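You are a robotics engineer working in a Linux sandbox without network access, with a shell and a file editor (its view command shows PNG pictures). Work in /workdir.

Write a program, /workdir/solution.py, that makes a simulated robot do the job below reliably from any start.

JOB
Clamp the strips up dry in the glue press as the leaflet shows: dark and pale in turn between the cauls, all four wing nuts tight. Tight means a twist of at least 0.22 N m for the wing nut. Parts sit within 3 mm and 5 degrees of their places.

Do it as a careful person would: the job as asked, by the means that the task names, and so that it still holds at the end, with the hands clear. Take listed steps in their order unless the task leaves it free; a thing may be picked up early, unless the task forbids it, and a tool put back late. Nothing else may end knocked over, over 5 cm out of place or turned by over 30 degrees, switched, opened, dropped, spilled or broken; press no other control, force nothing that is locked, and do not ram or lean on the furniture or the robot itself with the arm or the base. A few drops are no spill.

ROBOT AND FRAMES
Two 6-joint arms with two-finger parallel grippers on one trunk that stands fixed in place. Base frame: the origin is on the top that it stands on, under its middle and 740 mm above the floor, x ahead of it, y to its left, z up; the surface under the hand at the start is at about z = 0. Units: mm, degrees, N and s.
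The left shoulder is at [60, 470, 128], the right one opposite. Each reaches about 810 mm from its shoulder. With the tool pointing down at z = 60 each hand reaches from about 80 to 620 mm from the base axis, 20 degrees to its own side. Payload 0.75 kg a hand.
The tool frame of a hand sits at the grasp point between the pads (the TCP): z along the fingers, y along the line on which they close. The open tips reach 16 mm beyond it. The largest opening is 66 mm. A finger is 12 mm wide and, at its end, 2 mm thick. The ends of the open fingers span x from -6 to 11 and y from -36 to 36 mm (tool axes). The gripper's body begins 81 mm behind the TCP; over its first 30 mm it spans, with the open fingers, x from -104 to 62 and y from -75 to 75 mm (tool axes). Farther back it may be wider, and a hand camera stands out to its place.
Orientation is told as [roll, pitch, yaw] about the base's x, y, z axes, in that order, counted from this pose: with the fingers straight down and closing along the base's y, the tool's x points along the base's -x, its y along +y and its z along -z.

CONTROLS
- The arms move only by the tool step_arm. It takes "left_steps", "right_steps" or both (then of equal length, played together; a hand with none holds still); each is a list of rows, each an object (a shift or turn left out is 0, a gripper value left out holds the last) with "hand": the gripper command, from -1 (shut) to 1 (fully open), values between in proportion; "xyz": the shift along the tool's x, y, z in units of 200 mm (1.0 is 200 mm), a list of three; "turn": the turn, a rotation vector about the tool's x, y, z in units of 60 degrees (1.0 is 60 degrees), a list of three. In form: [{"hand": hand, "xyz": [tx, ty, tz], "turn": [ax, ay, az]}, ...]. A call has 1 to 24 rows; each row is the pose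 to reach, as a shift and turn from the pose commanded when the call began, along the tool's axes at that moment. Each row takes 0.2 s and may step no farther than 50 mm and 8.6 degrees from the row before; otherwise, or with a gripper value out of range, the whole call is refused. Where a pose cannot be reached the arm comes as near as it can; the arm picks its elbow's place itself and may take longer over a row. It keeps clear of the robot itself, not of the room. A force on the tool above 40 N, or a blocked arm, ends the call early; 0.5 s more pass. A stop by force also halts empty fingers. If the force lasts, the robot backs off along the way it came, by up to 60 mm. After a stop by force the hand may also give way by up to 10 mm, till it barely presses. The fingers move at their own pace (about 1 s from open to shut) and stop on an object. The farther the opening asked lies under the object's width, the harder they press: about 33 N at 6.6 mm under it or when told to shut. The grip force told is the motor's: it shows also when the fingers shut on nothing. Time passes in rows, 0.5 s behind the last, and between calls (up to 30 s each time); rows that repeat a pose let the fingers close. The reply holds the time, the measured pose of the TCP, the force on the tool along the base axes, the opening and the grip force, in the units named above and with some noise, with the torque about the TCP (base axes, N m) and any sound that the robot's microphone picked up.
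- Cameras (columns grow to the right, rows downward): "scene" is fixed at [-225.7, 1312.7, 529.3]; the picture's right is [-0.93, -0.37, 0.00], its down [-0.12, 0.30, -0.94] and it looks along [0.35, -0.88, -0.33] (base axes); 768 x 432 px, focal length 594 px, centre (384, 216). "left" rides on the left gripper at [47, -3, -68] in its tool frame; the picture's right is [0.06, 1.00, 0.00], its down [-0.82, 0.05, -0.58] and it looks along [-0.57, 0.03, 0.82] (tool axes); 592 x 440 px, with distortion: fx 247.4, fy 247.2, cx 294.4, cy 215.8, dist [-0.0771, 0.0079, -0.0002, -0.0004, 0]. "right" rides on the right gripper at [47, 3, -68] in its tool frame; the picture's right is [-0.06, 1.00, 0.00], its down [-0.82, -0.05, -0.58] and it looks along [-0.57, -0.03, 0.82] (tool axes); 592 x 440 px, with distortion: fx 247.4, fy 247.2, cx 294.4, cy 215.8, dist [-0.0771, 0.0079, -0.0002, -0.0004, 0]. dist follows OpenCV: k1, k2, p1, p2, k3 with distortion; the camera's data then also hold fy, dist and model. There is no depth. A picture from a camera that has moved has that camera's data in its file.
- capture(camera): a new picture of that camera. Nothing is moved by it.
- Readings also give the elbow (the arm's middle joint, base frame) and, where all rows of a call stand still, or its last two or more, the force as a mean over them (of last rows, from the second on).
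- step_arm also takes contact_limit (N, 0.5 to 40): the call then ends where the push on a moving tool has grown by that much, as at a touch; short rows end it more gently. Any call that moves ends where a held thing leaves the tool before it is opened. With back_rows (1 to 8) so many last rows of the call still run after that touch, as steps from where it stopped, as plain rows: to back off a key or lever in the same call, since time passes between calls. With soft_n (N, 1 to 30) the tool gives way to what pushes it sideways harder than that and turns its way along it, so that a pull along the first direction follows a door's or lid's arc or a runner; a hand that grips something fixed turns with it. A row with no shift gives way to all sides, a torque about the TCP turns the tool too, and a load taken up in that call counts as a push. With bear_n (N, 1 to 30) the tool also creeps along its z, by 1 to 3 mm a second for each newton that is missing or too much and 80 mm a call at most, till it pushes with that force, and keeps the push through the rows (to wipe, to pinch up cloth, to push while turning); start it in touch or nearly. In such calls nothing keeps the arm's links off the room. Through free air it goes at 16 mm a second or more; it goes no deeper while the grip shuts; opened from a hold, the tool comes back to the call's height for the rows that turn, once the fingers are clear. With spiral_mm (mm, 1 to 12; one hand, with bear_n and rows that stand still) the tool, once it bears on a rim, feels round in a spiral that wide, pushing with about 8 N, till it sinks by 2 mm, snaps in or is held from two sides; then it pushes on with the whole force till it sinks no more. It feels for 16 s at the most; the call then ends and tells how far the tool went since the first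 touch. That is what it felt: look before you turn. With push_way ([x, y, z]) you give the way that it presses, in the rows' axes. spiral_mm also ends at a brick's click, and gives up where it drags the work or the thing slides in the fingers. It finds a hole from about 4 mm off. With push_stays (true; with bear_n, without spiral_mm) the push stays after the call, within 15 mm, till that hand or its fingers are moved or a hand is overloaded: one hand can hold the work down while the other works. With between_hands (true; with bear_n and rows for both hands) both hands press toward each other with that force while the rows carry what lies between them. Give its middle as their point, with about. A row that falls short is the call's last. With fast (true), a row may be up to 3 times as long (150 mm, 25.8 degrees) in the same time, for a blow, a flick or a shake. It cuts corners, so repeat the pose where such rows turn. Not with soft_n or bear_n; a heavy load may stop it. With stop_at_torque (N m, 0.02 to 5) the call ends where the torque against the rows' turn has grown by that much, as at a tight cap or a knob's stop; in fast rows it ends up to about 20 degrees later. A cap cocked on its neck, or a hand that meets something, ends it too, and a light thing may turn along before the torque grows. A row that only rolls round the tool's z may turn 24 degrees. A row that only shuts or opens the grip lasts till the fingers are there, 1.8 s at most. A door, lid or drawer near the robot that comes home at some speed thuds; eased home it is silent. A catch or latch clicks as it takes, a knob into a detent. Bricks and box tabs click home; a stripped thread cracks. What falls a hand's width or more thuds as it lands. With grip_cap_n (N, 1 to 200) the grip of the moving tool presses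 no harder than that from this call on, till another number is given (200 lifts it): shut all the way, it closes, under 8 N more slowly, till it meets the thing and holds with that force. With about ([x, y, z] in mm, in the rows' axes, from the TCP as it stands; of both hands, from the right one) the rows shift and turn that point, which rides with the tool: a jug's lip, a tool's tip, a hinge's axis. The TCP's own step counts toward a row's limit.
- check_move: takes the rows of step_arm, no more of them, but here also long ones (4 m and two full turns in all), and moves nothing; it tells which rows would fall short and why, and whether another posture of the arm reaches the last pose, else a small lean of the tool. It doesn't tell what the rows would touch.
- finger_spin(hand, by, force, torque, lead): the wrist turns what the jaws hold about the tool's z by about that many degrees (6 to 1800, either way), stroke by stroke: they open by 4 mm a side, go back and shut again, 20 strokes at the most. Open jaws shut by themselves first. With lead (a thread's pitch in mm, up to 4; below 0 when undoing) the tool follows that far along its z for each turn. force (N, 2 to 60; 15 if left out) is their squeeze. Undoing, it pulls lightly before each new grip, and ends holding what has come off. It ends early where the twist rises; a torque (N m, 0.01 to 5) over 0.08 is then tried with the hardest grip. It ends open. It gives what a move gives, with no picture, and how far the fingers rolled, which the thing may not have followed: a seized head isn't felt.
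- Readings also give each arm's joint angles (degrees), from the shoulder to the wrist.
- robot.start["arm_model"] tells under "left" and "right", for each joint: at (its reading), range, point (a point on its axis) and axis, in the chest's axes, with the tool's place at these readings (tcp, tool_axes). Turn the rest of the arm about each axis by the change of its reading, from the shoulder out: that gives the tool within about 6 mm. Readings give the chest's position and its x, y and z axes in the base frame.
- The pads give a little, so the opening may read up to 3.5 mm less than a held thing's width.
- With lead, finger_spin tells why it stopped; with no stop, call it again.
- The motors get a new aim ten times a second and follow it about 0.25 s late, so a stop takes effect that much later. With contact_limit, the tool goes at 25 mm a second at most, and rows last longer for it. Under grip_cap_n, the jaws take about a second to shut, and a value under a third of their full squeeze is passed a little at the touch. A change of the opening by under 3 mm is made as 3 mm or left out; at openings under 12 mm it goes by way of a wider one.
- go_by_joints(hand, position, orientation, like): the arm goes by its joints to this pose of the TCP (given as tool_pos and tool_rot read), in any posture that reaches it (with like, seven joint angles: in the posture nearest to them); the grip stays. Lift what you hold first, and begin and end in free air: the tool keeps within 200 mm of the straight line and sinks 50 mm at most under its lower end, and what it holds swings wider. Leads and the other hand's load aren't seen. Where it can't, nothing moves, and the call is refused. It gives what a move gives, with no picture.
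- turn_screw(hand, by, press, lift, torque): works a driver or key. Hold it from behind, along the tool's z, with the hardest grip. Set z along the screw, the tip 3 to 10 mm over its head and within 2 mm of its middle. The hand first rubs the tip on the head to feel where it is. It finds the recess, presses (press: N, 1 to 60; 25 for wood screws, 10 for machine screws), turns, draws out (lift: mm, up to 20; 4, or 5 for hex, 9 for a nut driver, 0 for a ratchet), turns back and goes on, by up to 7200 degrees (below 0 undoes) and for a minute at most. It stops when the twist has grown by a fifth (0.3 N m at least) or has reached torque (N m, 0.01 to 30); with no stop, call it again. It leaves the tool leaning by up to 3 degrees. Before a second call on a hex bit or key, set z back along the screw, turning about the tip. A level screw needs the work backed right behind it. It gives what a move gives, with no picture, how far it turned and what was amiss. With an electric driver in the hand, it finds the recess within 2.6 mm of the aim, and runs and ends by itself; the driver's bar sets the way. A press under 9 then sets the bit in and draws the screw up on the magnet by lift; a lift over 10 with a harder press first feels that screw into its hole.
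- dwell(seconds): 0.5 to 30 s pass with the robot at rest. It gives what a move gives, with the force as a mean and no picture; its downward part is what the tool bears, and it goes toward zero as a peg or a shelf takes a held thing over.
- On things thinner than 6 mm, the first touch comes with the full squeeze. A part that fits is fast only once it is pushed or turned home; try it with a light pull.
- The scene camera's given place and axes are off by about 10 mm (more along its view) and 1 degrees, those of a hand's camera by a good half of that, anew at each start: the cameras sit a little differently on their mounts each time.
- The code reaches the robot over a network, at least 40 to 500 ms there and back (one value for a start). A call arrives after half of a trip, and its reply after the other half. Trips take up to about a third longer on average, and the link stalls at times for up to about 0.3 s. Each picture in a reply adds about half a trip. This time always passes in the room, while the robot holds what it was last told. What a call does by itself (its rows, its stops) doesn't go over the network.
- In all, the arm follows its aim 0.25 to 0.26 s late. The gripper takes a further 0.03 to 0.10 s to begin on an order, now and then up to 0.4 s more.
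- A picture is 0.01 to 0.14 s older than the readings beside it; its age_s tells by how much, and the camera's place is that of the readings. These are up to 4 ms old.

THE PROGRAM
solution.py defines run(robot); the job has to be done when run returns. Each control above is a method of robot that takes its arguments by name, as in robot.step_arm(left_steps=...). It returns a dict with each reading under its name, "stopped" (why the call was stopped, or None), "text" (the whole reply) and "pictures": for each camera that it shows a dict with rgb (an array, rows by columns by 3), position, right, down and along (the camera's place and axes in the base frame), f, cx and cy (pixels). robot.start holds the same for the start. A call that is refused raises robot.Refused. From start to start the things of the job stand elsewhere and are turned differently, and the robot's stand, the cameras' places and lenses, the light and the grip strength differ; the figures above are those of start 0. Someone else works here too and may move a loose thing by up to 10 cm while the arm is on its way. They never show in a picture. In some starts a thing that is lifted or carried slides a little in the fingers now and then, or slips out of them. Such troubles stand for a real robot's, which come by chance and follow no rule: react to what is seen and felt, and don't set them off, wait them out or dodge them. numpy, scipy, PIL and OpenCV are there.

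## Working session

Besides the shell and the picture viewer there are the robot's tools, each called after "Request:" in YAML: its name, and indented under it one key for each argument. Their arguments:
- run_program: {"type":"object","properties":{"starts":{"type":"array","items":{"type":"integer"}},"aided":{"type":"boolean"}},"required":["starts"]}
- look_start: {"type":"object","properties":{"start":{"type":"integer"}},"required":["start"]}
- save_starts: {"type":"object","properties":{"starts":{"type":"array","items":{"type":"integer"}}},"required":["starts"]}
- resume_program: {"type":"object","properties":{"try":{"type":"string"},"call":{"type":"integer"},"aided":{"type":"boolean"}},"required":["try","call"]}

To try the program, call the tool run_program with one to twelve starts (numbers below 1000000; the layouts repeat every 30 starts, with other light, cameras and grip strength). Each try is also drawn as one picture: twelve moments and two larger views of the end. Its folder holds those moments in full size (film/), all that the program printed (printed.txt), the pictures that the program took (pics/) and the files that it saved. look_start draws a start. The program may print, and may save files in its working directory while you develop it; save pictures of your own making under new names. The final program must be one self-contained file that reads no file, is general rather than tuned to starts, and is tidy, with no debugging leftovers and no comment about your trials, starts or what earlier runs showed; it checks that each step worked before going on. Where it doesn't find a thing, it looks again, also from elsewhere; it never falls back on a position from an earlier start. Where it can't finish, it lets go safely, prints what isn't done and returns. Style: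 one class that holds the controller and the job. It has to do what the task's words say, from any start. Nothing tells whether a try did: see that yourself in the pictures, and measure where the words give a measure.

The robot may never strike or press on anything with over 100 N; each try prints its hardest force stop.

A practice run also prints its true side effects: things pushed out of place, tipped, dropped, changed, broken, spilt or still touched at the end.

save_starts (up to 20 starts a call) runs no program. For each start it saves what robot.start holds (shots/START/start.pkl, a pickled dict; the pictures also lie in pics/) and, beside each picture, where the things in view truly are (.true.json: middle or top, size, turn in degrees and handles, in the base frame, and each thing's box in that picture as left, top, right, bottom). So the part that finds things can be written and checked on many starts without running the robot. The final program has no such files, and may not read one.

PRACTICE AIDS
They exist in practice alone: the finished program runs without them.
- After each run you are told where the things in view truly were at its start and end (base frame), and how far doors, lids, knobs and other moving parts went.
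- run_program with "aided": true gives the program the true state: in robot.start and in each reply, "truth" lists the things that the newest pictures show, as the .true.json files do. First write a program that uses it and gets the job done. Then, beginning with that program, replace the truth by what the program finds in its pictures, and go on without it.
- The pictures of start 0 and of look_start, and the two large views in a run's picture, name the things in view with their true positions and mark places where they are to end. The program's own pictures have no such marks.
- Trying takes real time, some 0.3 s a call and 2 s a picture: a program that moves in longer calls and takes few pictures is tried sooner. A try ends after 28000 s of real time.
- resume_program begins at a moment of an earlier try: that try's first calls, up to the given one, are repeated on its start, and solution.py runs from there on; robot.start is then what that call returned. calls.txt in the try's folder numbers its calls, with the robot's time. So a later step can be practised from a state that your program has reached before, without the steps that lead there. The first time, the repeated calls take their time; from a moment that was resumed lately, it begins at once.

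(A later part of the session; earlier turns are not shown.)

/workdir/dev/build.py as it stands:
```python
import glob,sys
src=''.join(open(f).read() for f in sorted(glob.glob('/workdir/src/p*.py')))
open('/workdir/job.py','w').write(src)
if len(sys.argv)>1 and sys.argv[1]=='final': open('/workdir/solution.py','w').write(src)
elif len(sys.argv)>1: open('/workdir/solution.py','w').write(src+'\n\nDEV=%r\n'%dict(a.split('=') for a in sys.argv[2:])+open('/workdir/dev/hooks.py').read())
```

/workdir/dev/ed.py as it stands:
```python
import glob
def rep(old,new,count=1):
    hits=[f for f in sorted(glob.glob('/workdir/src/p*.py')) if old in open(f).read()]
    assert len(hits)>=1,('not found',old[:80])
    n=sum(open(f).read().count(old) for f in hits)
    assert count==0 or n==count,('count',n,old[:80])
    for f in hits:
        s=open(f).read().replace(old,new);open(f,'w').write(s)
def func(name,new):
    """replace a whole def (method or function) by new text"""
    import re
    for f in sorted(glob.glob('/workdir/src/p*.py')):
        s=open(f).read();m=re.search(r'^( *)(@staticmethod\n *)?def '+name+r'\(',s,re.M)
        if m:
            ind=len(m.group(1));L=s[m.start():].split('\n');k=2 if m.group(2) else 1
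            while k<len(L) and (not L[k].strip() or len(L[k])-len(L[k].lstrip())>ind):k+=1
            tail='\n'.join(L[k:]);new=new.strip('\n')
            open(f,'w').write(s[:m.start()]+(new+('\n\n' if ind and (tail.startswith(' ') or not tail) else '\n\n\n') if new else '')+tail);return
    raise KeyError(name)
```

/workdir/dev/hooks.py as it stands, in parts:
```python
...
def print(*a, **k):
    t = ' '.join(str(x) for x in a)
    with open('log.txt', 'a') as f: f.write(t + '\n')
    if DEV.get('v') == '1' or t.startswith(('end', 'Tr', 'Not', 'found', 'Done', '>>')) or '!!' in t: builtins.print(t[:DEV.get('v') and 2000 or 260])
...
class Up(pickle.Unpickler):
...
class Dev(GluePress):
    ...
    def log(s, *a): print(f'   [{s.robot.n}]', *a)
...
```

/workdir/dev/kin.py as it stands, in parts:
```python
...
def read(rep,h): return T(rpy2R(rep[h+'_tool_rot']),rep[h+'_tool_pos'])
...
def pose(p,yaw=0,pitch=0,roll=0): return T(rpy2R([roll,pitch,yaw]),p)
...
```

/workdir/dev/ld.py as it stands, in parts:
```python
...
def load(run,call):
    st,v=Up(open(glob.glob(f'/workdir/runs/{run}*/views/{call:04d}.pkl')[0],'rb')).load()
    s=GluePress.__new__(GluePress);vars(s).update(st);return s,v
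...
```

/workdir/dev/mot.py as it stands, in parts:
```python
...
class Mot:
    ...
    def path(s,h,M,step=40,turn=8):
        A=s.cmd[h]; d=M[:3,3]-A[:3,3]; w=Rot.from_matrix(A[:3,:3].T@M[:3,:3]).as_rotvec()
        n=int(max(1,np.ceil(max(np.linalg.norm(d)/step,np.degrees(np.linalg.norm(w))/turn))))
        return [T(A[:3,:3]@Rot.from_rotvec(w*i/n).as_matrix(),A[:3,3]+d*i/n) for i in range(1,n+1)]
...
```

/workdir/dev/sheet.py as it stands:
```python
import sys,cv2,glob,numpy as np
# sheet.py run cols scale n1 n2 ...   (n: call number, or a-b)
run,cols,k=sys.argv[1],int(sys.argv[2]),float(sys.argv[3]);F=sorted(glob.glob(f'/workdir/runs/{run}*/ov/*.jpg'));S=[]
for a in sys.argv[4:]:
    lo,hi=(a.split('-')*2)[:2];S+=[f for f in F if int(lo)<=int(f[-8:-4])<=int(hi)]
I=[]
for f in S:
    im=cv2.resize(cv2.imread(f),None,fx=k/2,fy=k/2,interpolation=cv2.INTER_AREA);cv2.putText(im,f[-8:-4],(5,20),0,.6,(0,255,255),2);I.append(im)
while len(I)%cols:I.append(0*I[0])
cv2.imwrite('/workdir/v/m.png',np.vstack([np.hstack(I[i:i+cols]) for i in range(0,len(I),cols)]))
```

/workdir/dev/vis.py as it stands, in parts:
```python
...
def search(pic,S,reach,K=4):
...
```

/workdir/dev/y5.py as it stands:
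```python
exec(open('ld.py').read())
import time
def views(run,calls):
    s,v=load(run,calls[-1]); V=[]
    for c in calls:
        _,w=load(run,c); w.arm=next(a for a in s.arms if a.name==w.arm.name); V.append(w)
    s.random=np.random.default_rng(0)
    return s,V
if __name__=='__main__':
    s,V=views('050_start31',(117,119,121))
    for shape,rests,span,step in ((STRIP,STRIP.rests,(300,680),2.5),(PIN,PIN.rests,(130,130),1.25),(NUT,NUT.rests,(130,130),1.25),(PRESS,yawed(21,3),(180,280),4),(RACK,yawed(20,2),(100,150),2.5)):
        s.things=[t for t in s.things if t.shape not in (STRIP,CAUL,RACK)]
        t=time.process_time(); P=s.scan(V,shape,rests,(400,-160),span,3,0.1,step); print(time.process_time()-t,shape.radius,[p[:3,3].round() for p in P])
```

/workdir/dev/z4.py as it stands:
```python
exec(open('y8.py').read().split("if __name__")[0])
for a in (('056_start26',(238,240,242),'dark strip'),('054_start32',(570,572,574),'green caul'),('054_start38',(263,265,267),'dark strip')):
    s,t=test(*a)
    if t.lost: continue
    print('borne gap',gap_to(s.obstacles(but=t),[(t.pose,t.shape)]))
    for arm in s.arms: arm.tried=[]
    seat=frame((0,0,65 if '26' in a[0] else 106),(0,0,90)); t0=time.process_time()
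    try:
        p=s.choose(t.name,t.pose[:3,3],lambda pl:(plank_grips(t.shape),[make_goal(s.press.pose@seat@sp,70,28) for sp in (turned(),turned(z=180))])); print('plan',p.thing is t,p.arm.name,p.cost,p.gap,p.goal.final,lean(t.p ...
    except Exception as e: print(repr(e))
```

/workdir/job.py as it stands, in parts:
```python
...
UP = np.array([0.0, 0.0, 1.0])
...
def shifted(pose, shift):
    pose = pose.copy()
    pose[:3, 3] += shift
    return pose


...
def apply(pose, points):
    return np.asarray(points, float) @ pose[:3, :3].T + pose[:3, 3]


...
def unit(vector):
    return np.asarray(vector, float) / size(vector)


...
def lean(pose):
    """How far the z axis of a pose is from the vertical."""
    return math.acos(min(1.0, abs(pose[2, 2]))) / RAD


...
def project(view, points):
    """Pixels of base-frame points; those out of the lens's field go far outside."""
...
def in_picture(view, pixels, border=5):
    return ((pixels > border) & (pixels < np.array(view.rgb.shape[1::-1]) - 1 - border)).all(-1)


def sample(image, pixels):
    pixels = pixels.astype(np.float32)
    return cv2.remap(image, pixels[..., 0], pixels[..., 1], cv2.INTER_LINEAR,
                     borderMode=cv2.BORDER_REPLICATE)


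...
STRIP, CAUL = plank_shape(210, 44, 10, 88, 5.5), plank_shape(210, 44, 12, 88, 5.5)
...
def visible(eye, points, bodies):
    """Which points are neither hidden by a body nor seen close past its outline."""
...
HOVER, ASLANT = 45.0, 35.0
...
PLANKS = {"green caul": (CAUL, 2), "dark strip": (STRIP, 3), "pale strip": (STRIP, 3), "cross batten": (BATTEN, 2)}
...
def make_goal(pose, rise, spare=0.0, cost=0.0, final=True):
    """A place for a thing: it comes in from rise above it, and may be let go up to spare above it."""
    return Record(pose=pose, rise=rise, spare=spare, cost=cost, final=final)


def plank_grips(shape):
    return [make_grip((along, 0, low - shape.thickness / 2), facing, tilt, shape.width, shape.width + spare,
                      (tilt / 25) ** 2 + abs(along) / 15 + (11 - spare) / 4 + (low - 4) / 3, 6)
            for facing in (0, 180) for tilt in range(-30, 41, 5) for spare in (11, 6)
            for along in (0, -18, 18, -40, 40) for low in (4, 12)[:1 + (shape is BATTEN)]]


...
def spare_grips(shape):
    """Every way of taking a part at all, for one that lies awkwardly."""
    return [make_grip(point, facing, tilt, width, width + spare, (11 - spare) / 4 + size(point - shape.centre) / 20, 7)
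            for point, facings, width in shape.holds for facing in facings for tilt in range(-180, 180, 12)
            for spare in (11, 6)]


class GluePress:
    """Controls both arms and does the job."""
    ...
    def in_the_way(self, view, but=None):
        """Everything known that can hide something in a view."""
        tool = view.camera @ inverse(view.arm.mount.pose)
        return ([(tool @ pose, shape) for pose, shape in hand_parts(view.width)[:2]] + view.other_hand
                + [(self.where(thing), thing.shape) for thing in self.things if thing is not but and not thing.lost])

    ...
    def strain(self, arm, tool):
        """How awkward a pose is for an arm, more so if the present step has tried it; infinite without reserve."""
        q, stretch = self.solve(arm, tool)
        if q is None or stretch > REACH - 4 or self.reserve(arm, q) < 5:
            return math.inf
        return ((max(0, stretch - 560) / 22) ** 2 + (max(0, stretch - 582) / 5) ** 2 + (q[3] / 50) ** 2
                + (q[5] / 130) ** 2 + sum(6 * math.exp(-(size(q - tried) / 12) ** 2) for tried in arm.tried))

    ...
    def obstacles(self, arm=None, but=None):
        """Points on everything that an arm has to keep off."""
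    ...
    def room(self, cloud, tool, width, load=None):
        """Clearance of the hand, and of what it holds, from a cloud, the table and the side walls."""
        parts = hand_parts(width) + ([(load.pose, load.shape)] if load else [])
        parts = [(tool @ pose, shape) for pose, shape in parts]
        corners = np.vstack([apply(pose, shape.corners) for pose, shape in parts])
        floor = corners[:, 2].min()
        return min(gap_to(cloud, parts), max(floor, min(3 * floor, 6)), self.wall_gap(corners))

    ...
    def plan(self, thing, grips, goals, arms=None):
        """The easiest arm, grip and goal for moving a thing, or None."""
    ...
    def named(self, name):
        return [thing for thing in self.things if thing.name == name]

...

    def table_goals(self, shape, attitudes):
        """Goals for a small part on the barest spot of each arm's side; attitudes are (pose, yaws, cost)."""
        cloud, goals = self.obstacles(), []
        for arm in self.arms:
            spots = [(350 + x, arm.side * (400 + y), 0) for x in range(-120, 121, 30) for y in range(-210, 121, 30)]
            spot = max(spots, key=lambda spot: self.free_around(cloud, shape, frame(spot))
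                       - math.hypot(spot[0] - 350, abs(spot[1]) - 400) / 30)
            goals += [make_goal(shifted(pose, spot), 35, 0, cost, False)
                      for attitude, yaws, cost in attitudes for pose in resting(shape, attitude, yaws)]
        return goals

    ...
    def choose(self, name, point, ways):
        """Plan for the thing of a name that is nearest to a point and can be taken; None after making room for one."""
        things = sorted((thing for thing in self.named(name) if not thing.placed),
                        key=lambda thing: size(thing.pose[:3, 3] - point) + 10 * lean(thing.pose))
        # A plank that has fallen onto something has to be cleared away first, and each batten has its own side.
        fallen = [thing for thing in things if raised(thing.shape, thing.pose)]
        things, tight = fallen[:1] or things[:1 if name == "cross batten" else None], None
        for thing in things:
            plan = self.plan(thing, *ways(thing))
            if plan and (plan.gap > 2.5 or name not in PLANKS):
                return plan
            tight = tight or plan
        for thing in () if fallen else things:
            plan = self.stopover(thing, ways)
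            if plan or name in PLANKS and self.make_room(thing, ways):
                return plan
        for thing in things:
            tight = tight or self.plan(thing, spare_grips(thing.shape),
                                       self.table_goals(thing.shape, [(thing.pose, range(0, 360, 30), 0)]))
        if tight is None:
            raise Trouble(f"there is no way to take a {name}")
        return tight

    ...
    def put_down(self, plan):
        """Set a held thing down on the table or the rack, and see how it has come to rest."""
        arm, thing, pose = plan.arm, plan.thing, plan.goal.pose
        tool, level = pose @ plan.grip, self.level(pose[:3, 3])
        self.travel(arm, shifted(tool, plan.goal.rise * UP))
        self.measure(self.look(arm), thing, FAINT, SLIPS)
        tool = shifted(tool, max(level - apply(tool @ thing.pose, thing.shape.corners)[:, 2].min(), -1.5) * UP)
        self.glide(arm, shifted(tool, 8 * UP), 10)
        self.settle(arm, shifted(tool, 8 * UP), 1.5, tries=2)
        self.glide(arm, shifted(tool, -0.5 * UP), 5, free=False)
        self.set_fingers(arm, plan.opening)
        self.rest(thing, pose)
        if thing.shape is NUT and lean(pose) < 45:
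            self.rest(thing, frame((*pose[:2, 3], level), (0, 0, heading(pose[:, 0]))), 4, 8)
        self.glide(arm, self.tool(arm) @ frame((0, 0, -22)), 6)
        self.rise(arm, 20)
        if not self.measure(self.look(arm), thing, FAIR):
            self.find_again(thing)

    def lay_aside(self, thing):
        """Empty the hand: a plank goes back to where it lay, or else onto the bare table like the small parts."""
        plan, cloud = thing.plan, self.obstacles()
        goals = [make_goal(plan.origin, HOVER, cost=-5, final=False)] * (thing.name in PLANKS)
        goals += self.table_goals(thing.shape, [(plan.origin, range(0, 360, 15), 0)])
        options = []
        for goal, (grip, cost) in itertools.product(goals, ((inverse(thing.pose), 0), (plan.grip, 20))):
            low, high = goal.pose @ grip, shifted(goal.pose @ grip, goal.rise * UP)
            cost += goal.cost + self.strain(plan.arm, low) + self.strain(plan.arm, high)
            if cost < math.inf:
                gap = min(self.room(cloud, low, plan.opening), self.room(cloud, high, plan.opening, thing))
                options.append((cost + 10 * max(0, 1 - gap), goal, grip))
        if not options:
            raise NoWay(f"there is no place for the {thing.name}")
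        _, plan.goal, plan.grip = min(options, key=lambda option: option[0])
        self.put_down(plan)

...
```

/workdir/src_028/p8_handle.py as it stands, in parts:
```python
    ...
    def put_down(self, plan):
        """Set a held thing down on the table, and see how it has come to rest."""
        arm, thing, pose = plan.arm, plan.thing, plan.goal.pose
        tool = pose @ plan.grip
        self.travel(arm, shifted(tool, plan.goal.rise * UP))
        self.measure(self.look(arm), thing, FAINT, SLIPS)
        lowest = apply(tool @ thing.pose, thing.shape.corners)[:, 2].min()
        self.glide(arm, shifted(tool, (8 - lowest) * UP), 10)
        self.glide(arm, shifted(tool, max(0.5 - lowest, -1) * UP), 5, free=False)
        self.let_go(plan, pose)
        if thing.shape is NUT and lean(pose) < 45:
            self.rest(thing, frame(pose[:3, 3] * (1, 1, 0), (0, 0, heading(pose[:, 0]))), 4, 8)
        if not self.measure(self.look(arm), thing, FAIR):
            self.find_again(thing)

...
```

```bash
cd /workdir/dev; sed -i '1s/.*/exec(open("y8.py").read().split("\\nif __name__")[0])/' z4.py; python3 z4.py 2>&1 | cut -c1-200
```

```text
    green caul 0.66 n346 [291.49  80.84  16.49] lean 5 head 0 [-2.38 -3.87] from [287.57  75.07  23.  ]
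    None 0.59 n348 [291.02  76.98  23.48] lean 7 head 2 [-5.68 -4.32] from [290.07  72.57  32.36]
    dark strip 0.77 n478 [233.   -31.82  74.51] lean 31 head 122 [-0.05 29.89] from [232.57 -32.43  73.83]
    None 0.49 n288 [300.72  73.54  30.15] lean 18 head 8 [-17.89  -2.95] from [302.57  70.07  37.2 ]
FOUND dark strip [233.   -31.82  74.51] 31.439119926612737
cpu 28.708243089
borne gap -0.9496799846569246
Trouble('there is no way to take a dark strip')
    None 0.56 n532 [ 305.78 -150.16  101.47] lean 9 head 66 [-8.07  2.67] from [ 304.86 -154.01  106.  ]
    green caul 0.74 n529 [ 307.1  -148.1   106.74] lean 26 head 66 [-9.89 23.07] from [ 304.86 -154.01  104.74]
FOUND green caul [ 307.1  -148.1   106.74] 25.98439281466621
cpu 31.767277817999997
borne gap -0.443212475866801
plan True right 1.9883872450317208 6.506803270204541 True 25.984392814666244 [22.  0. 10.] [ 286.15 -101.46  106.02] 0.4289297790000006
    dark strip 0.83 n451 [271.29 157.88  16.41] lean 3 head 164 [0.02 3.35] from [271.3  158.83  16.  ]
    None 0.48 n415 [286.8   14.07  39.45] lean 9 head 88 [-5.92  6.25] from [288.8   16.33  45.  ]
    None 0.46 n465 [292.81 151.78  17.3 ] lean 4 head 164 [-0.66  4.27] from [293.8  151.33  23.  ]
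    None 0.54 n157 [204.94  14.2   24.67] lean 19 head 90 [  0.86 -18.74] from [203.8   16.33  23.  ]
    dark strip 0.80 n448 [271.26 158.85  16.7 ] lean 12 head -16 [ 0.65 12.  ] from [268.8  158.83  24.83]
    None 0.60 n315 [284.82  13.87  30.18] lean 21 head 89 [-0.36 20.59] from [286.3   16.33  31.83]
    None 0.47 n467 [292.32 151.96  17.21] lean 4 head 164 [-1.03  3.98] from [291.3  153.83  21.36]
    None 0.50 n432 [244.33  15.88  48.84] lean 15 head 89 [-15.01   2.12] from [243.8   13.83  49.36]
    None 0.49 n290 [203.15  14.44  33.51] lean 36 head -90 [ 3.54 33.78] from [201.3   16.33  31.83]
FOUND dark strip [271.29 157.88  16.41] 3.3557856934805446
cpu 22.510139415000012
borne gap -1.7951663198602432
plan True left 2.9111430807342042 3.414901607964675 True 3.3557856934805446 [14.  0. 11.] [244.85  -5.96 106.08] 0.4784831620000034
```

```bash
cd /workdir/dev; cat > z5.py <<'E'
exec(open('y5.py').read().split("\nif __name__")[0])
s,V=views('056_start26',(245,))
t=next(t for t in s.named('dark strip') if lean(t.pose)>20); print(t.pose)
for a in s.arms:a.tried=[]
cloud=s.obstacles(but=t)
for name,G in (('plank',plank_grips(STRIP)),('spare',spare_grips(STRIP))):
    R=[]
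    for g in G:
        tool=t.pose@g.tool
        if tool[2,2]>-.5: continue
        st=[s.strain(a,tool)+s.strain(a,shifted(tool,HOVER*UP)) for a in s.arms]
        R.append((min(s.room(cloud,shifted(tool,h*UP),g.opening) for h in (0,12,28,45)),min(st),tool[:3,3].round(),lean(tool),g.opening,g.tool[:3,3].round()))
    R.sort(key=lambda r:-r[0]); print(name,len(R))
    for r in [r for r in R if r[1]<1e9][:6]: print('  ',r)
for att in (t.pose,np.eye(4)):
    p=s.plan(t,spare_grips(STRIP),s.table_goals(STRIP,[(att,range(0,360,30),0)])); print(p and (p.cost,p.gap,p.arm.name))
E
python3 z5.py 2>&1 | cut -c1-200
```

```text
[[ -0.52  -0.73   0.44 232.83]
 [  0.85  -0.44   0.28 -31.92]
 [ -0.01   0.52   0.85  75.1 ]
 [  0.     0.     0.     1.  ]]
plank 300
   (np.float64(3.6824871773169576), np.float64(4.735423922845952), array([214.,   9.,  84.]), 49.630738497222445, 55, array([45., -0., 11.]))
   (np.float64(3.622012511613235), np.float64(4.735423922845952), array([214.,   9.,  84.]), 49.630738497222445, 50, array([45., -0., 11.]))
   (np.float64(3.344940094965274), np.float64(3.1362745902708156), array([215.,   8.,  84.]), 46.09895126968384, 55, array([44., -0., 11.]))
   (np.float64(3.344940094965274), np.float64(3.1362745902708156), array([215.,   8.,  84.]), 46.09895126968384, 50, array([44., -0., 11.]))
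   (np.float64(2.8948242196993306), np.float64(4.899212902928088), array([210.,  12.,  81.]), 42.7905872716027, 50, array([49.,  0.,  7.]))
   (np.float64(2.8948242196993306), np.float64(2.2929870235565826), array([216.,   8.,  85.]), 42.790587271602725, 55, array([43., -0., 11.]))
spare 180
   (np.float64(29.029655624223846), np.float64(1.8995346763856684), array([199.,  35.,  85.]), 39.198870359225175, 55, array([75., -0., 13.]))
   (np.float64(29.029655624223846), np.float64(1.8995346763856684), array([199.,  35.,  85.]), 39.198870359225175, 50, array([75., -0., 13.]))
   (np.float64(27.415135820533024), np.float64(4.2724414812093965), array([196.,  39.,  84.]), 33.76143853894291, 50, array([80.,  0., 11.]))
   (np.float64(27.415135820533024), np.float64(1.2745948749732683), array([201.,  33.,  85.]), 33.76143853894291, 50, array([72.,  0., 13.]))
   (np.float64(27.348489046674512), np.float64(1.2745948749732683), array([201.,  33.,  85.]), 33.76143853894291, 55, array([72.,  0., 13.]))
   (np.float64(27.348489046674484), np.float64(4.2724414812093965), array([196.,  39.,  84.]), 33.76143853894291, 55, array([80.,  0., 11.]))
None
(np.float64(4.921494000411073), np.float64(23.84397608162402), 'left')
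```

```bash
cd /workdir/dev; cat > e4.py <<'E'
exec(open('ed.py').read())
rep('''        for thing in things:
            tight = tight or self.plan(thing, spare_grips(thing.shape),
                                       self.table_goals(thing.shape, [(thing.pose, range(0, 360, 30), 0)]))
''','''        for thing in things:
            attitudes = [(thing.shape.rests[0], range(0, 360, 30), 0), (thing.pose, range(0, 360, 30), 1)]
            tight = tight or self.plan(thing, spare_grips(thing.shape), self.table_goals(thing.shape, attitudes, 12))
''')
rep('''    def table_goals(self, shape, attitudes):
        """Goals for a small part on''','''    def table_goals(self, shape, attitudes, spare=0):
        """Goals for a part on''')
rep('make_goal(shifted(pose, spot), 35, 0, cost, False)','make_goal(shifted(pose, spot), 35, spare, cost, False)')
rep('''        tool = shifted(tool, max(level - apply(tool @ thing.pose, thing.shape.corners)[:, 2].min(), -1.5) * UP)
''','''        lowest = apply(tool @ thing.pose, thing.shape.corners)[:, 2].min()
        tool = shifted(tool, (max(level - lowest, -1.5) + plan.fall) * UP)
''')
rep('''        _, plan.goal, plan.grip = min(options, key=lambda option: option[0])
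        self.put_down(plan)''','''        (_, plan.goal, plan.grip), plan.fall = min(options, key=lambda option: option[0]), 0
        self.put_down(plan)''')
E
python3 e4.py; python3 build.py; python3 lint.py; python3 build.py dev resume=/workdir/runs/056_start26/state_06_232.pkl recover=1 last=8
```

```text
unused def run
1991 lines
```

Request:
resume_program:
  try: "056_start26"
  call: 232

```text
start 26: the program ran to its end; ended at 657 s after 94 calls; force stops 0; side effects: none; picture: runs/057_start26/film.png
truly, at the start (base frame, mm): green caul middle [288.0, 86.0, 6.0], turned 0.0 degrees; dark strip middle [261.0, 149.0, 5.0], turned 0.0 degrees; pale strip middle [236.0, -368.0, 5.0], turned 4.0 degrees; dark strip middle [193.0, 229.0, 5.0], turned 1.0 degrees; pale strip middle [288.0, -434.0, 5.0], turned 0.0 degrees; dark strip middle [234.0, 338.0, 5.0], turned 3.0 degrees; pale strip middle [442.0, -522.0, 5.0], turned 86.0 degrees; green caul middle [286.0, -280.0, 6.0], turned -5.0 degrees; cross batten middle [340.0, -39.0, 8.0], turned -82.0 degrees; cross batten middle [353.0, -174.0, 8.0], turned -90.0 degrees; guide pin middle [448.0, 40.0, 54.0], turned -90.0 degrees; guide pin middle [448.0, -240.0, 54.0], turned -90.0 degrees; wide washer middle [420.0, -7.0, 28.0], turned -90.0 degrees; wide washer middle [420.0, -69.0, 28.0], turned -90.0 degrees; wide washer middle [420.0, -131.0, 28.0], turned -90.0 degrees; wide washer middle [420.0, -193.0, 28.0], turned -90.0 degrees
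truly, at the end (base frame, mm): green caul middle [288.0, 86.0, 6.0], turned 0.0 degrees; dark strip middle [245.0, -99.0, 45.0], turned -90.0 degrees; pale strip middle [246.0, -99.0, 55.0], turned 90.0 degrees; dark strip middle [229.0, -34.0, 69.0], turned -61.0 degrees; pale strip middle [288.0, -434.0, 5.0], turned 0.0 degrees; dark strip middle [246.0, -98.0, 76.0], turned 89.0 degrees; pale strip middle [442.0, -522.0, 5.0], turned 86.0 degrees; green caul middle [244.0, -99.0, 34.0], turned 90.0 degrees; cross batten middle [340.0, -39.0, 8.0], turned -82.0 degrees; cross batten middle [353.0, -174.0, 8.0], turned -90.0 degrees; guide pin middle [246.0, -11.0, 57.0], turned -124.0 degrees; guide pin middle [244.0, -187.0, 57.0], turned -102.0 degrees; wide washer middle [420.0, -7.0, 28.0], turned -90.0 degrees; wide washer middle [420.0, -69.0, 28.0], turned -90.0 degrees; wide washer middle [420.0, -131.0, 28.0], turned -90.0 degrees; wide washer middle [420.0, -193.0, 28.0], turned -90.0 degrees
found dark strip 242 moved [  11.24  -43.85 -150.07] lean 1 placed True
Trying again, as the dark strip is not seen in its place.
found dark strip 317 moved [ 3.06  4.11 10.24] lean 2 placed True
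Trying again, as there is no way to take a dark strip.
Trying again, as there is no way to take a dark strip.
Trying again, as there is no way to take a dark strip.
Trying again, as there is no way to take a dark strip.
Not done, as there is no way to take a dark strip: stack of cauls and strips, cross battens, washers, wing nuts, tightening.
end: stage 7 call 326 pics 23 wall 83 cpu 17
```

```bash
cd /workdir; grep -v -e settle runs/057_start26/log.txt | cut -c1-200 | head -30; grep -h "identify.*\(strip\|caul\|batten\)" runs/05[0-5]*/log.txt | awk '$5<0.72' | cut -c1-150 | head -40; grep -h "placed True" runs/05*/log.txt
```

```text
   [232] recover
   [235] find_again dark strip [235.07 -54.93 205.97]
   [242] identify dark strip 0.58 n411 [246.31 -98.78  55.9 ] lean 1 roll -1 [165. 127.  95.]
found dark strip 242 moved [  11.24  -43.85 -150.07] lean 1 placed True
== stage 7 persist ['stack', 'dark strip', 60.0] call 242 wall 9 cpu 2
   [242] plan dark strip: left cost 4.4 gap 4.8 fall 12 open 55 | at [244. 339.  19.] lean 20 q6 -162 str 294 -> at [245. -99.  79.] lean 20 q6 -28 str 555 (0.7s)
   [246] see dark strip: ok 0.82 n182 twist [-1.49 -0.24 -0.35 -0.06  0.06  0.01]
   [248] see dark strip: ok 0.85 n195 twist [-0.16 -0.33  0.32 -0.19 -0.02  0.03]
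   [255] grip 43.2 force 30.9
   [257] see dark strip held: ok 0.59*/0.59/0.59 n198 twist [ 0.42  0.88  0.06  0.48  0.12 -0.03]
   [260] see dark strip held: ok 0.21/0.79*/0.69 n194 twist [-0.38  0.54 -5.17 -0.7  -0.14 -0.37]
   [262] see dark strip held: ok 0.79*/0.79/0.79 n193 twist [-0.03  0.04 -0.06 -0.03 -0.04 -0.  ]
   [273] see dark strip held: ok 0.77*/0.77/0.78 n194 twist [ 0.    0.14  0.06  0.08 -0.03 -0.  ]
   [275] see dark strip held: ok 0.23/0.69*/0.72 n182 twist [ 0.04 -0.    0.4   3.87 -0.07  0.  ]
   [275] poke False off [-0.03  1.86 -7.71] lean 4.0
   [278] see dark strip: NO 0.00 n0 twist [0. 0. 0. 0. 0. 0.]
   [278] see guide pin: NO 0.00 n0 twist [0. 0. 0. 0. 0. 0.]
   [278] see guide pin: NO 0.00 n0 twist [0. 0. 0. 0. 0. 0.]
   [280] see dark strip held: ok 0.77*/0.78/0.78 n189 twist [ 0.07  0.03  0.03  0.06 -0.07 -0.04]
   [283] see dark strip held: ok 0.77*/0.77/0.76 n189 twist [-0.04  0.16 -0.02 -0.02 -0.    0.01]
   [288] see dark strip held: ok 0.21/0.78*/0.56 n186 twist [-0.04  0.04  0.12  1.81  0.03 -0.02]
   [290] see dark strip held: ok 0.21/0.74*/0.75 n178 twist [ 0.   -1.55  0.36  3.12 -0.12 -0.13]
   [290] poke False off [ 0.62 -1.58 -5.55] lean 2.9
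   [293] see dark strip: ok 0.77 n39 twist [-0.45  0.78 -0.03 -0.    0.17  0.46]
   [293] see guide pin: ok 0.72 n45 twist [ 0.27  0.26  0.1  -0.35  1.86 -0.05]
   [293] see guide pin: ok 0.82 n35 twist [-0.05 -0.03 -0.01  0.14 -0.11 -0.  ]
   [295] see dark strip held: ok 0.77*/0.78/0.78 n180 twist [ 0.03  0.63 -0.08 -0.01 -0.03  0.03]
   [297] see dark strip held: ok 0.79*/0.79/0.79 n178 twist [ 0.01  0.1  -0.06 -0.01 -0.02  0.03]
   [303] see dark strip held: ok 0.77*/0.77/0.77 n180 twist [ 0.01  0.05 -0.02  0.01 -0.    0.01]
   [303] poke True off [-0.6  -0.03 -4.87] lean 0.2
   [227] identify dark strip 0.66 n232 [247.35 -99.88  48.31] lean 4 roll 3 [116.5  91.5  78.5]
   [318] identify dark strip 0.56 n182 [ 250.   -100.07   70.16] lean 4 roll 4 [115.  90.  79.]
   [318] identify pale strip 0.70 n459 [ 396.49 -319.13   11.12] lean 4 roll 4 [156. 129.  91.]
   [452] identify pale strip 0.67 n265 [ 245.39 -100.43  100.09] lean 4 roll -4 [218. 187. 142.]
   [315] identify green caul 0.71 n295 [ 286.2  -102.43   40.85] lean 7 roll 4 [117. 151. 131.]
   [379] identify dark strip 0.68 n375 [ 285.93 -101.89   45.42] lean 2 roll -0 [146.5 114.   98. ]
   [608] identify pale strip 0.48 n457 [ 286.42 -100.71  103.49] lean 5 roll -5 [210. 178. 130.]
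   [684] identify pale strip 0.48 n470 [ 286.64 -100.65  104.2 ] lean 6 roll -6 [202. 172. 126.]
   [718] identify pale strip 0.53 n443 [ 285.72 -100.61   95.64] lean 2 roll -1 [238. 203. 155.]
   [760] identify pale strip 0.49 n474 [ 286.58 -100.74  103.77] lean 5 roll -5 [187. 159. 119.]
   [794] identify pale strip 0.52 n444 [ 285.73 -100.39   95.63] lean 2 roll -1 [220. 188. 145.]
   [794] identify pale strip 0.68 n70 [ 243.69 -126.89   18.66] lean 9 roll -8 [153.  150.  141.5]
   [836] identify pale strip 0.48 n476 [ 286.64 -100.69  104.1 ] lean 6 roll -6 [197. 168. 124.]
   [912] identify pale strip 0.47 n475 [ 286.55 -100.69  103.28] lean 5 roll -5 [206.  173.5 127. ]
   [150] identify green caul 0.66 n522 [317.17 124.47   7.96] lean 5 roll -1 [101. 134. 111.]
   [279] identify dark strip 0.60 n81 [295.   -50.72  74.63] lean 6 roll 3 [124.  97.  84.]
   [279] identify pale strip 0.66 n451 [ 438.   -328.94    4.67] lean 1 roll 0 [160.  132.   93.5]
   [329] identify dark strip 0.67 n451 [476.68 387.92   9.93] lean 5 roll 1 [108.   84.5  66. ]
   [375] identify dark strip 0.56 n201 [283.94  -0.24  68.87] lean 4 roll 3 [107.5  89.   76. ]
   [375] identify pale strip 0.71 n512 [ 368.88 -232.84    6.1 ] lean 2 roll 1 [173.  153.  113.5]
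   [427] identify dark strip 0.67 n444 [464.7  293.36   8.05] lean 5 roll 4 [87. 69. 57.]
   [267] identify green caul 0.70 n379 [244.18  -6.14  36.7 ] lean 1 roll -0 [113. 145. 127.]
   [299] identify green caul 0.69 n403 [243.71  -7.08  36.9 ] lean 3 roll -1 [ 95. 124. 107.]
   [331] identify green caul 0.58 n392 [244.36  -5.51  37.55] lean 3 roll -3 [103. 134. 118.]
   [340] identify green caul 0.65 n388 [243.85  -6.69  39.8 ] lean 4 roll 3 [114. 147. 129.]
   [372] identify green caul 0.64 n423 [243.49  -7.1   37.6 ] lean 3 roll 1 [ 94. 125. 108.]
   [408] identify green caul 0.63 n389 [243.89  -6.78  39.63] lean 4 roll 3 [113. 146. 127.]
   [472] identify green caul 0.71 n402 [244.28  -6.43  35.65] lean 1 roll 0 [107. 139. 123.]
   [481] identify green caul 0.65 n388 [243.86  -6.81  39.33] lean 4 roll 3 [116. 149. 130.]
   [513] identify green caul 0.63 n429 [243.43  -5.91  37.93] lean 3 roll -1 [105.5 137.5 118.5]
   [545] identify green caul 0.71 n405 [244.27  -6.51  35.79] lean 1 roll 0 [111. 144. 127.]
   [554] identify green caul 0.63 n388 [243.67  -6.76  40.32] lean 6 roll 3 [112.  144.5 127. ]
   [618] identify green caul 0.70 n404 [244.27  -6.47  35.67] lean 1 roll 0 [ 98. 129. 113.]
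   [251] identify dark strip 0.66 n433 [219.59 328.67   6.51] lean 6 roll -1 [125.  97.  81.]
   [258] identify green caul 0.69 n317 [260.51 162.86   7.36] lean 2 roll 1 [ 99. 124. 106.]
   [368] identify pale strip 0.69 n170 [242.29 -99.64 100.91] lean 4 roll -4 [180. 155. 115.]
found wing nut 1034 moved [ -0.69   0.15 -24.69] lean 1 placed True
found dark strip 307 moved [ 1.58 -2.08  4.96] lean 11 placed True
found dark strip 222 moved [ 0.21  1.83 -0.07] lean 1 placed True
found dark strip 232 moved [-0.19  0.33  0.34] lean 1 placed True
found dark strip 242 moved [  11.24  -43.85 -150.07] lean 1 placed True
found dark strip 317 moved [ 3.06  4.11 10.24] lean 2 placed True
```

```bash
cd /workdir/dev; cat > z6.py <<'E'
exec(open('ld.py').read())
for d in sorted(glob.glob('/workdir/runs/0[45][0-6]_start*')):
    F=sorted(glob.glob(d+'/views/*.pkl'))
    if not glob.glob(d+'/state_01_*') or not F or '026' in d: continue
    C={}
    for f in F[:40]:
        st,v=Up(open(f,'rb')).load(); s=GluePress.__new__(GluePress);vars(s).update(st)
        for t in s.things: vars(t).setdefault('lost',False)
        for t in s.things:
            if t.name in PLANKS and not t.placed and not t.holder and not t.lost:
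                P=apply(t.pose,t.shape.face); px=project(v,P); seen=in_picture(v,px)&visible(v.camera[:3,3],P,s.in_the_way(v,t))
                e=unit(v.camera[:3,3]-t.pose[:3,3])
                if seen.sum()>40 and e[2]>.7: C.setdefault((t.name,v.arm.name),[]).append(np.median(sample(v.rgb,px[None])[0][seen],0))
    out=[]
    for n in ('dark strip','pale strip'):
        for a in ('left','right'):
            c=np.array(C.get((n,a),np.zeros((0,3))),float)
            if len(c): r=(c[:,0]-c[:,1])/(c[:,1]-c[:,2]); out.append(f'{n[0]}{a[0]} {r.min():.2f}-{r.max():.2f} g{c[:,1].min():.0f}-{c[:,1].max():.0f}')
    print(os.path.basename(d),' | '.join(out),flush=True)
E
timeout 550 python3 z6.py
```

```text
050_start31 dl 1.43-2.40 g72-91 | pr 0.58-0.68 g119-152
050_start34 dl 1.33-16.00 g76-112 | dr 1.68-1.68 g104-104 | pr 0.70-0.70 g199-199
050_start43 dl 1.52-1.57 g60-69 | dr 1.64-2.17 g82-85 | pr 0.59-0.76 g126-153
054_start32 dl 1.56-1.56 g88-88 | dr 1.45-1.63 g92-106 | pr 0.60-0.85 g129-186
054_start35 dl 1.05-1.38 g66-93 | dr 1.56-1.75 g91-96 | pr 0.69-0.74 g130-136
054_start36 dl 1.50-2.00 g72-73 | pr 0.52-0.61 g140-158
054_start38 dl 1.50-2.08 g89-93 | dr 1.54-1.54 g75-75 | pr 0.51-0.65 g114-149
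055_start33 dl 1.38-1.62 g63-84 | pr 0.57-0.69 g140-157
055_start61 dl 1.32-1.79 g53-76 | pr 0.73-0.96 g106-142
055_start64 dl 1.52-2.09 g66-77 | dr 1.46-1.46 g76-76 | pl 0.64-0.68 g144-150 | pr 0.48-0.61 g138-155
055_start66 dl 1.33-2.07 g70-98 | pr 0.60-0.70 g132-138
055_start68 dl 1.42-1.79 g57-79 | dr 1.31-1.53 g92-94 | pr 0.51-0.76 g106-161
055_start73 dl 1.27-1.64 g63-66 | dr 1.65-2.29 g77-84 | pr 0.57-0.72 g121-144
056_start20 dl 1.32-1.41 g60-67 | pr 0.61-0.73 g118-141
056_start21 dl 1.20-2.04 g70-77 | dr 1.93-2.58 g101-106 | pr 0.57-0.66 g146-150
056_start22 dl 1.17-1.71 g68-80 | pr 0.45-0.60 g154-176
056_start23 dl 1.36-1.69 g69-91 | dr 1.35-1.35 g82-82 | pl 0.64-0.64 g164-165 | pr 0.60-0.65 g138-158
056_start24 dl 1.58-1.83 g68-75 | dr 1.67-1.96 g88-92 | pr 0.56-0.65 g141-182
056_start25 dl 1.35-2.33 g78-101 | pr 0.43-0.44 g152-154
056_start26 dl 1.52-1.73 g65-73 | dr 1.89-2.17 g85-93 | pr 0.87-0.98 g128-144
056_start27 dl 1.21-1.53 g65-70 | pr 0.62-0.68 g122-124
056_start28 dl 1.22-2.33 g77-128 | dr 1.27-1.50 g66-70 | pr 0.42-0.48 g115-118
056_start29 dl 1.52-1.62 g77-78 | pr 0.59-0.68 g118-148
```

```bash
cd /workdir; grep -v -e settle runs/056_start28/log.txt | cut -c1-160 | awk '/stage 5 /{f=1} /stage 6 /{f=0} f' | tail -22; cd dev; python3 sheet.py 056_start28 3 1 213-226
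```

```text
   [180] see guide pin: ok 0.63 n38 twist [ 0.21 -0.06 -0.04 -0.18  0.33 -0.02]
   [180] see guide pin: ok 0.74 n34 twist [ 0.06  0.04 -0.04 -0.41 -0.25  0.  ]
   [180] see dark strip: NO 0.44 n212 twist [-0.03  1.51  0.16  1.    0.37  0.07]
Trying again, as the dark strip is not seen in its place.
   [180] recover
   [182] find_again dark strip [294.42 -50.96  44.99]
   [222] identify dark strip 0.52 n431 [294.63 -49.13  44.92] lean 1 roll -1 [101.  75.  60.]
found dark strip 222 moved [ 0.21  1.83 -0.07] lean 1 placed True
   [224] see dark strip: NO 0.44 n212 twist [-0.14 -0.02 -0.    0.07  0.12  0.19]
   [224] see guide pin: ok 0.63 n38 twist [ 0.15 -0.09 -0.03  0.11  0.09 -0.01]
   [224] see guide pin: ok 0.73 n37 twist [ 0.02 -0.02 -0.03 -0.02  0.05  0.  ]
   [224] see dark strip: NO 0.44 n212 twist [-0.19 -0.01  0.02  0.13  0.38  0.2 ]
Trying again, as the dark strip is not seen in its place.
   [224] recover
   [226] find_again dark strip [294.63 -49.13  44.92]
   [232] identify dark strip 0.46 n489 [294.44 -48.8   45.26] lean 1 roll 0 [81. 68. 58.]
found dark strip 232 moved [-0.19  0.33  0.34] lean 1 placed True
   [234] see dark strip: ok 0.49 n214 twist [-0.11  0.28 -0.15  0.26  0.13  0.27]
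   [234] see guide pin: ok 0.65 n39 twist [ 0.2  -0.09 -0.03 -0.07 -0.02 -0.01]
   [234] see guide pin: ok 0.79 n34 twist [ 0.02 -0.01 -0.03  0.11 -0.    0.  ]
   [234] see dark strip: ok 0.50 n214 twist [ 0.02 -0.3  -0.25  0.43  0.38  0.04]
   [234] seated dark strip [-0.01  0.93 44.94] lean 1.5
```

View /workdir/v/m.png

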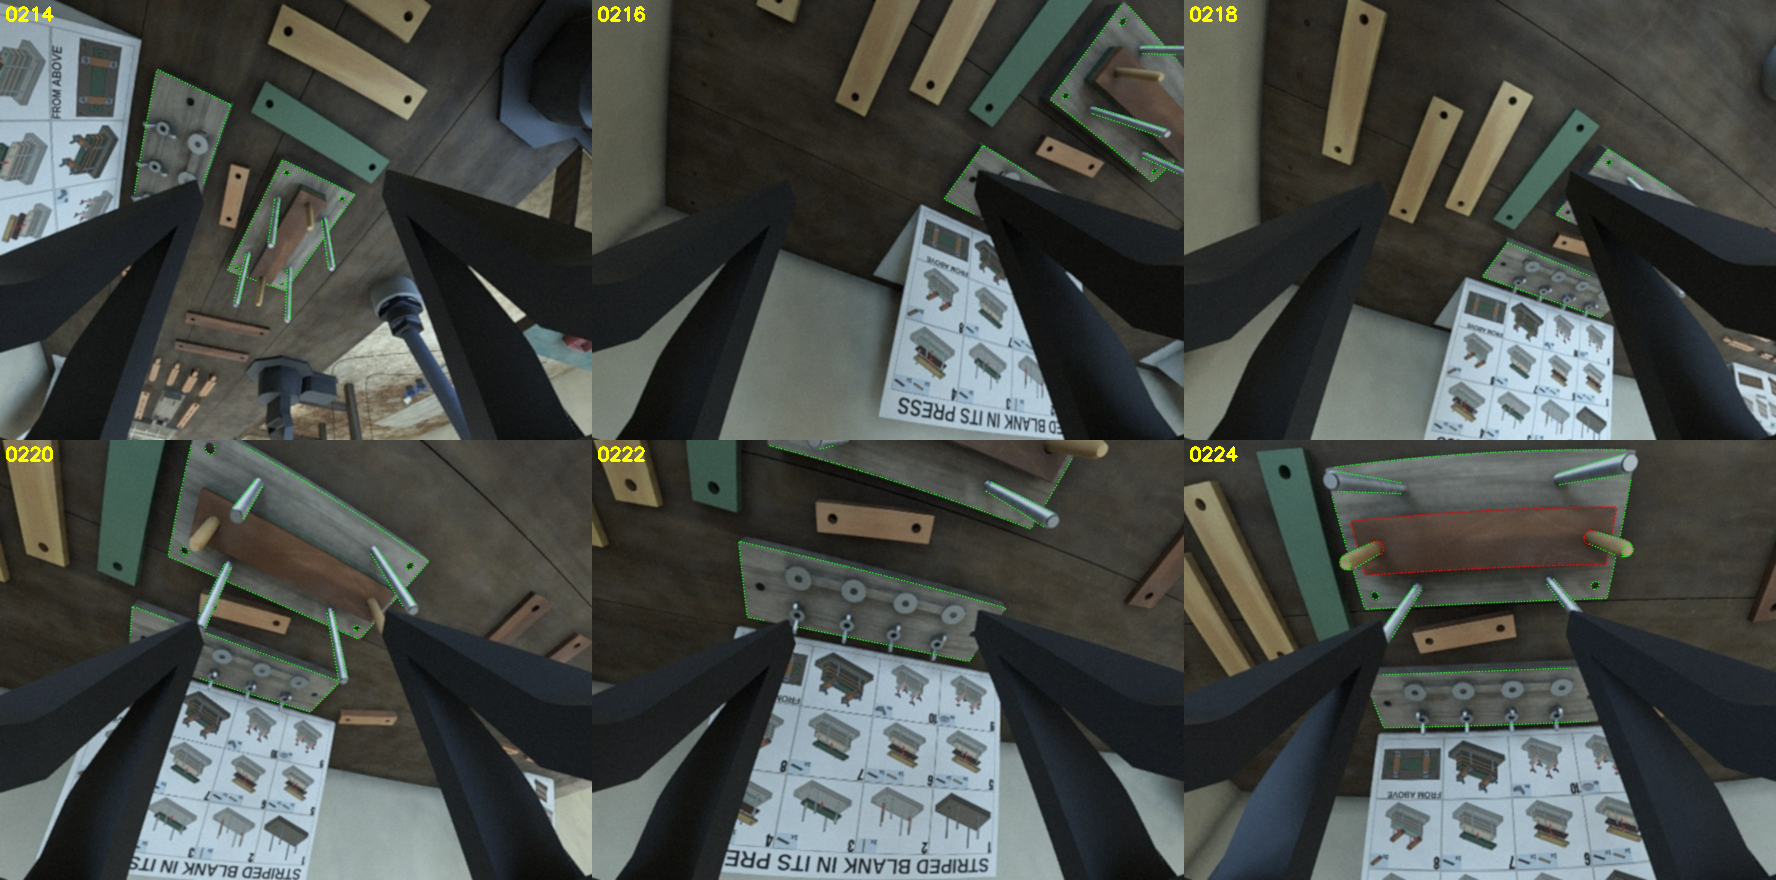

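```bash
cd /workdir; python3 - <<'E'
import glob,re,numpy as np,collections,os
for f in sorted(glob.glob('/workdir/runs/05[56]*/log.txt')+glob.glob('/workdir/runs/046*/log.txt')):
    D=collections.defaultdict(list);L=open(f).read().split('\n')
    for i,l in enumerate(L):
        m=re.search(r'see (dark strip|pale strip|green caul|cross batten|washer|wing nut|guide pin)( held)?: (ok|NO) (\S+) n(\d+)',l)
        if m and int(m[5])>25:
            v=max(float(x.strip('*')) for x in m[4].split('/'))
            k={'dark strip':'D','pale strip':'P','green caul':'G','cross batten':'B','washer':'W','wing nut':'N','guide pin':'I'}[m[1]]+('h' if m[2] else 's' if 'seated' in L[i+1] else '')
            if m[3]=='ok': D[k].append(v)
    print(f.split('/')[-2][4:],' '.join(f'{k}{min(D[k])*100:.0f}/{np.median(D[k])*100:.0f}' for k in ('D','Dh','Ds','Ps','Gs','Gh','Bs','W','Wh','Ws','N','Nh','Is') if D[k]))
E
```

```text
start0 D60/80 Dh53/70 Ds60/62 Ps81/84 Gs68/75 Gh78/80 Bs79/80 W51/77 Wh54/72 Ws68/75 N56/63 Nh59/63 Is68/71
start13 D66/76 Dh41/60 Ds67/67 Ps84/84 Gs75/80 Gh80/82 Bs83/84 W49/73 Wh62/76 Ws71/78 N64/70 Nh64/71 Is80/80
start16 D60/71 Dh48/68 Ds67/68 Ps83/85 Gs71/77 Gh77/80 Bs78/81 W48/72 Wh60/80 Ws76/78 N51/68 Nh62/69 Is79/80
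start17 D61/70 Dh56/67 Ds59/63 Ps83/85 Gs61/72 Gh73/78 Bs80/82 W50/73 Wh65/76 Ws76/77 N54/66 Nh59/67 Is75/78
start18 D62/81 Dh55/73 Ds58/61 Ps81/85 Gs70/76 Gh72/76 Bs78/78 W49/74 Wh49/71 Ws58/70 N56/64 Nh56/63 Is74/74
start19 D53/81 Dh45/63 Ds54/56 Ps84/85 Gs64/73 Gh75/79 Bs79/80 W45/71 Wh58/73 Ws69/74 N54/64 Nh54/63 Is71/75
start33 D51/72 Dh46/65 Ds50/54 Ps80/81 Gs63/72 Gh76/78 Bs72/77 W50/71 Wh53/72 Ws55/72 N54/64 Nh52/66 Is66/72
start61 D64/76 Dh44/60 Ds62/65 Ps84/85 Gs68/76 Gh75/80 Bs81/81 W48/69 Wh61/76 Ws70/71 N48/65 Nh57/68 Is77/78
start64 D61/80 Dh49/72 Ds61/63 Ps83/84 Gs67/76 Gh69/79 Bs79/80 W52/72 Wh62/70 Ws58/77 N50/63 Nh53/64 Is71/72
start66 D47/81 Dh56/72 Ds50/63 Ps74/79 Gs69/73 Gh73/79 Bs76/78 W47/73 Wh43/76 Ws66/73 N54/64 Nh56/64 Is70/72
start68 D54/77 Dh43/68 Ds53/58 Ps84/85 Gs70/76 Gh67/78 Bs78/80 W51/72 Wh48/72 Ws68/74 N53/66 Nh52/66 Is73/76
start73 D63/79 Dh50/64 Ds63/64 Ps83/84 Gs69/76 Gh76/78 Bs80/80 W54/69 Wh51/74 Ws71/78 N55/67 Nh58/67 Is77/77
start20 D57/69 Dh49/65 Ds59/59 Ps83/83 Gs61/72 Gh74/75 Bs78/79 W46/62 Wh57/78 Ws65/70 N56/62 Nh58/64 Is73/76
start21 D56/81 Dh51/68 Ds56/57 Ps84/85 Gs72/77 Gh78/80 Bs79/80 W53/72 Wh56/74 Ws71/72 N53/66 Nh53/61 Is73/76
start22 D64/81 Dh54/69 Ds62/64 Ps85/85 Gs72/78 Gh72/83 Bs76/79 W50/78 Wh62/78 Ws72/76 N60/68 Nh60/69 Is75/76
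start23 D58/79 Dh51/66 Ds56/58 Ps83/85 Gs63/73 Gh74/79 Bs77/80 W48/69 Wh61/74 Ws70/72 N51/65 Nh56/64 Is74/75
start24 D63/80 Dh56/74 Ds61/66 Ps84/84 Gs69/75 Gh78/81 Bs78/78 W50/73 Wh58/74 Ws71/78 N58/65 Nh60/65 Is78/79
start25 D59/78 Dh53/68 Ds57/58 Ps79/85 Gs72/82 Gh76/78 Bs76/79 W60/75 Wh65/78 Ws71/72 N52/65 Nh56/66 Is67/73
start26 D45/74 Dh57/66 Ds46/57 Ps60/72 Gs73/73 Gh78/80 Is76/78
start27 D59/71 Dh58/74 Ds66/66 Ps84/84 Gs64/72 Gh79/80 Bs80/80 Is75/76
start28 D49/79 Dh51/71 Ds50/60 Ps84/84 Gs58/70 Gh63/76 Bs80/81 W45/69 Wh54/78 Ws62/70 N53/62 Nh60/64 Is74/74
start29 D56/74 Dh53/72 Ds56/59 Ps84/84 Gs61/71 Gh77/80 Bs77/80 W49/64 Wh48/68 Ws69/74 N56/63 Nh55/65 Is73/76
```

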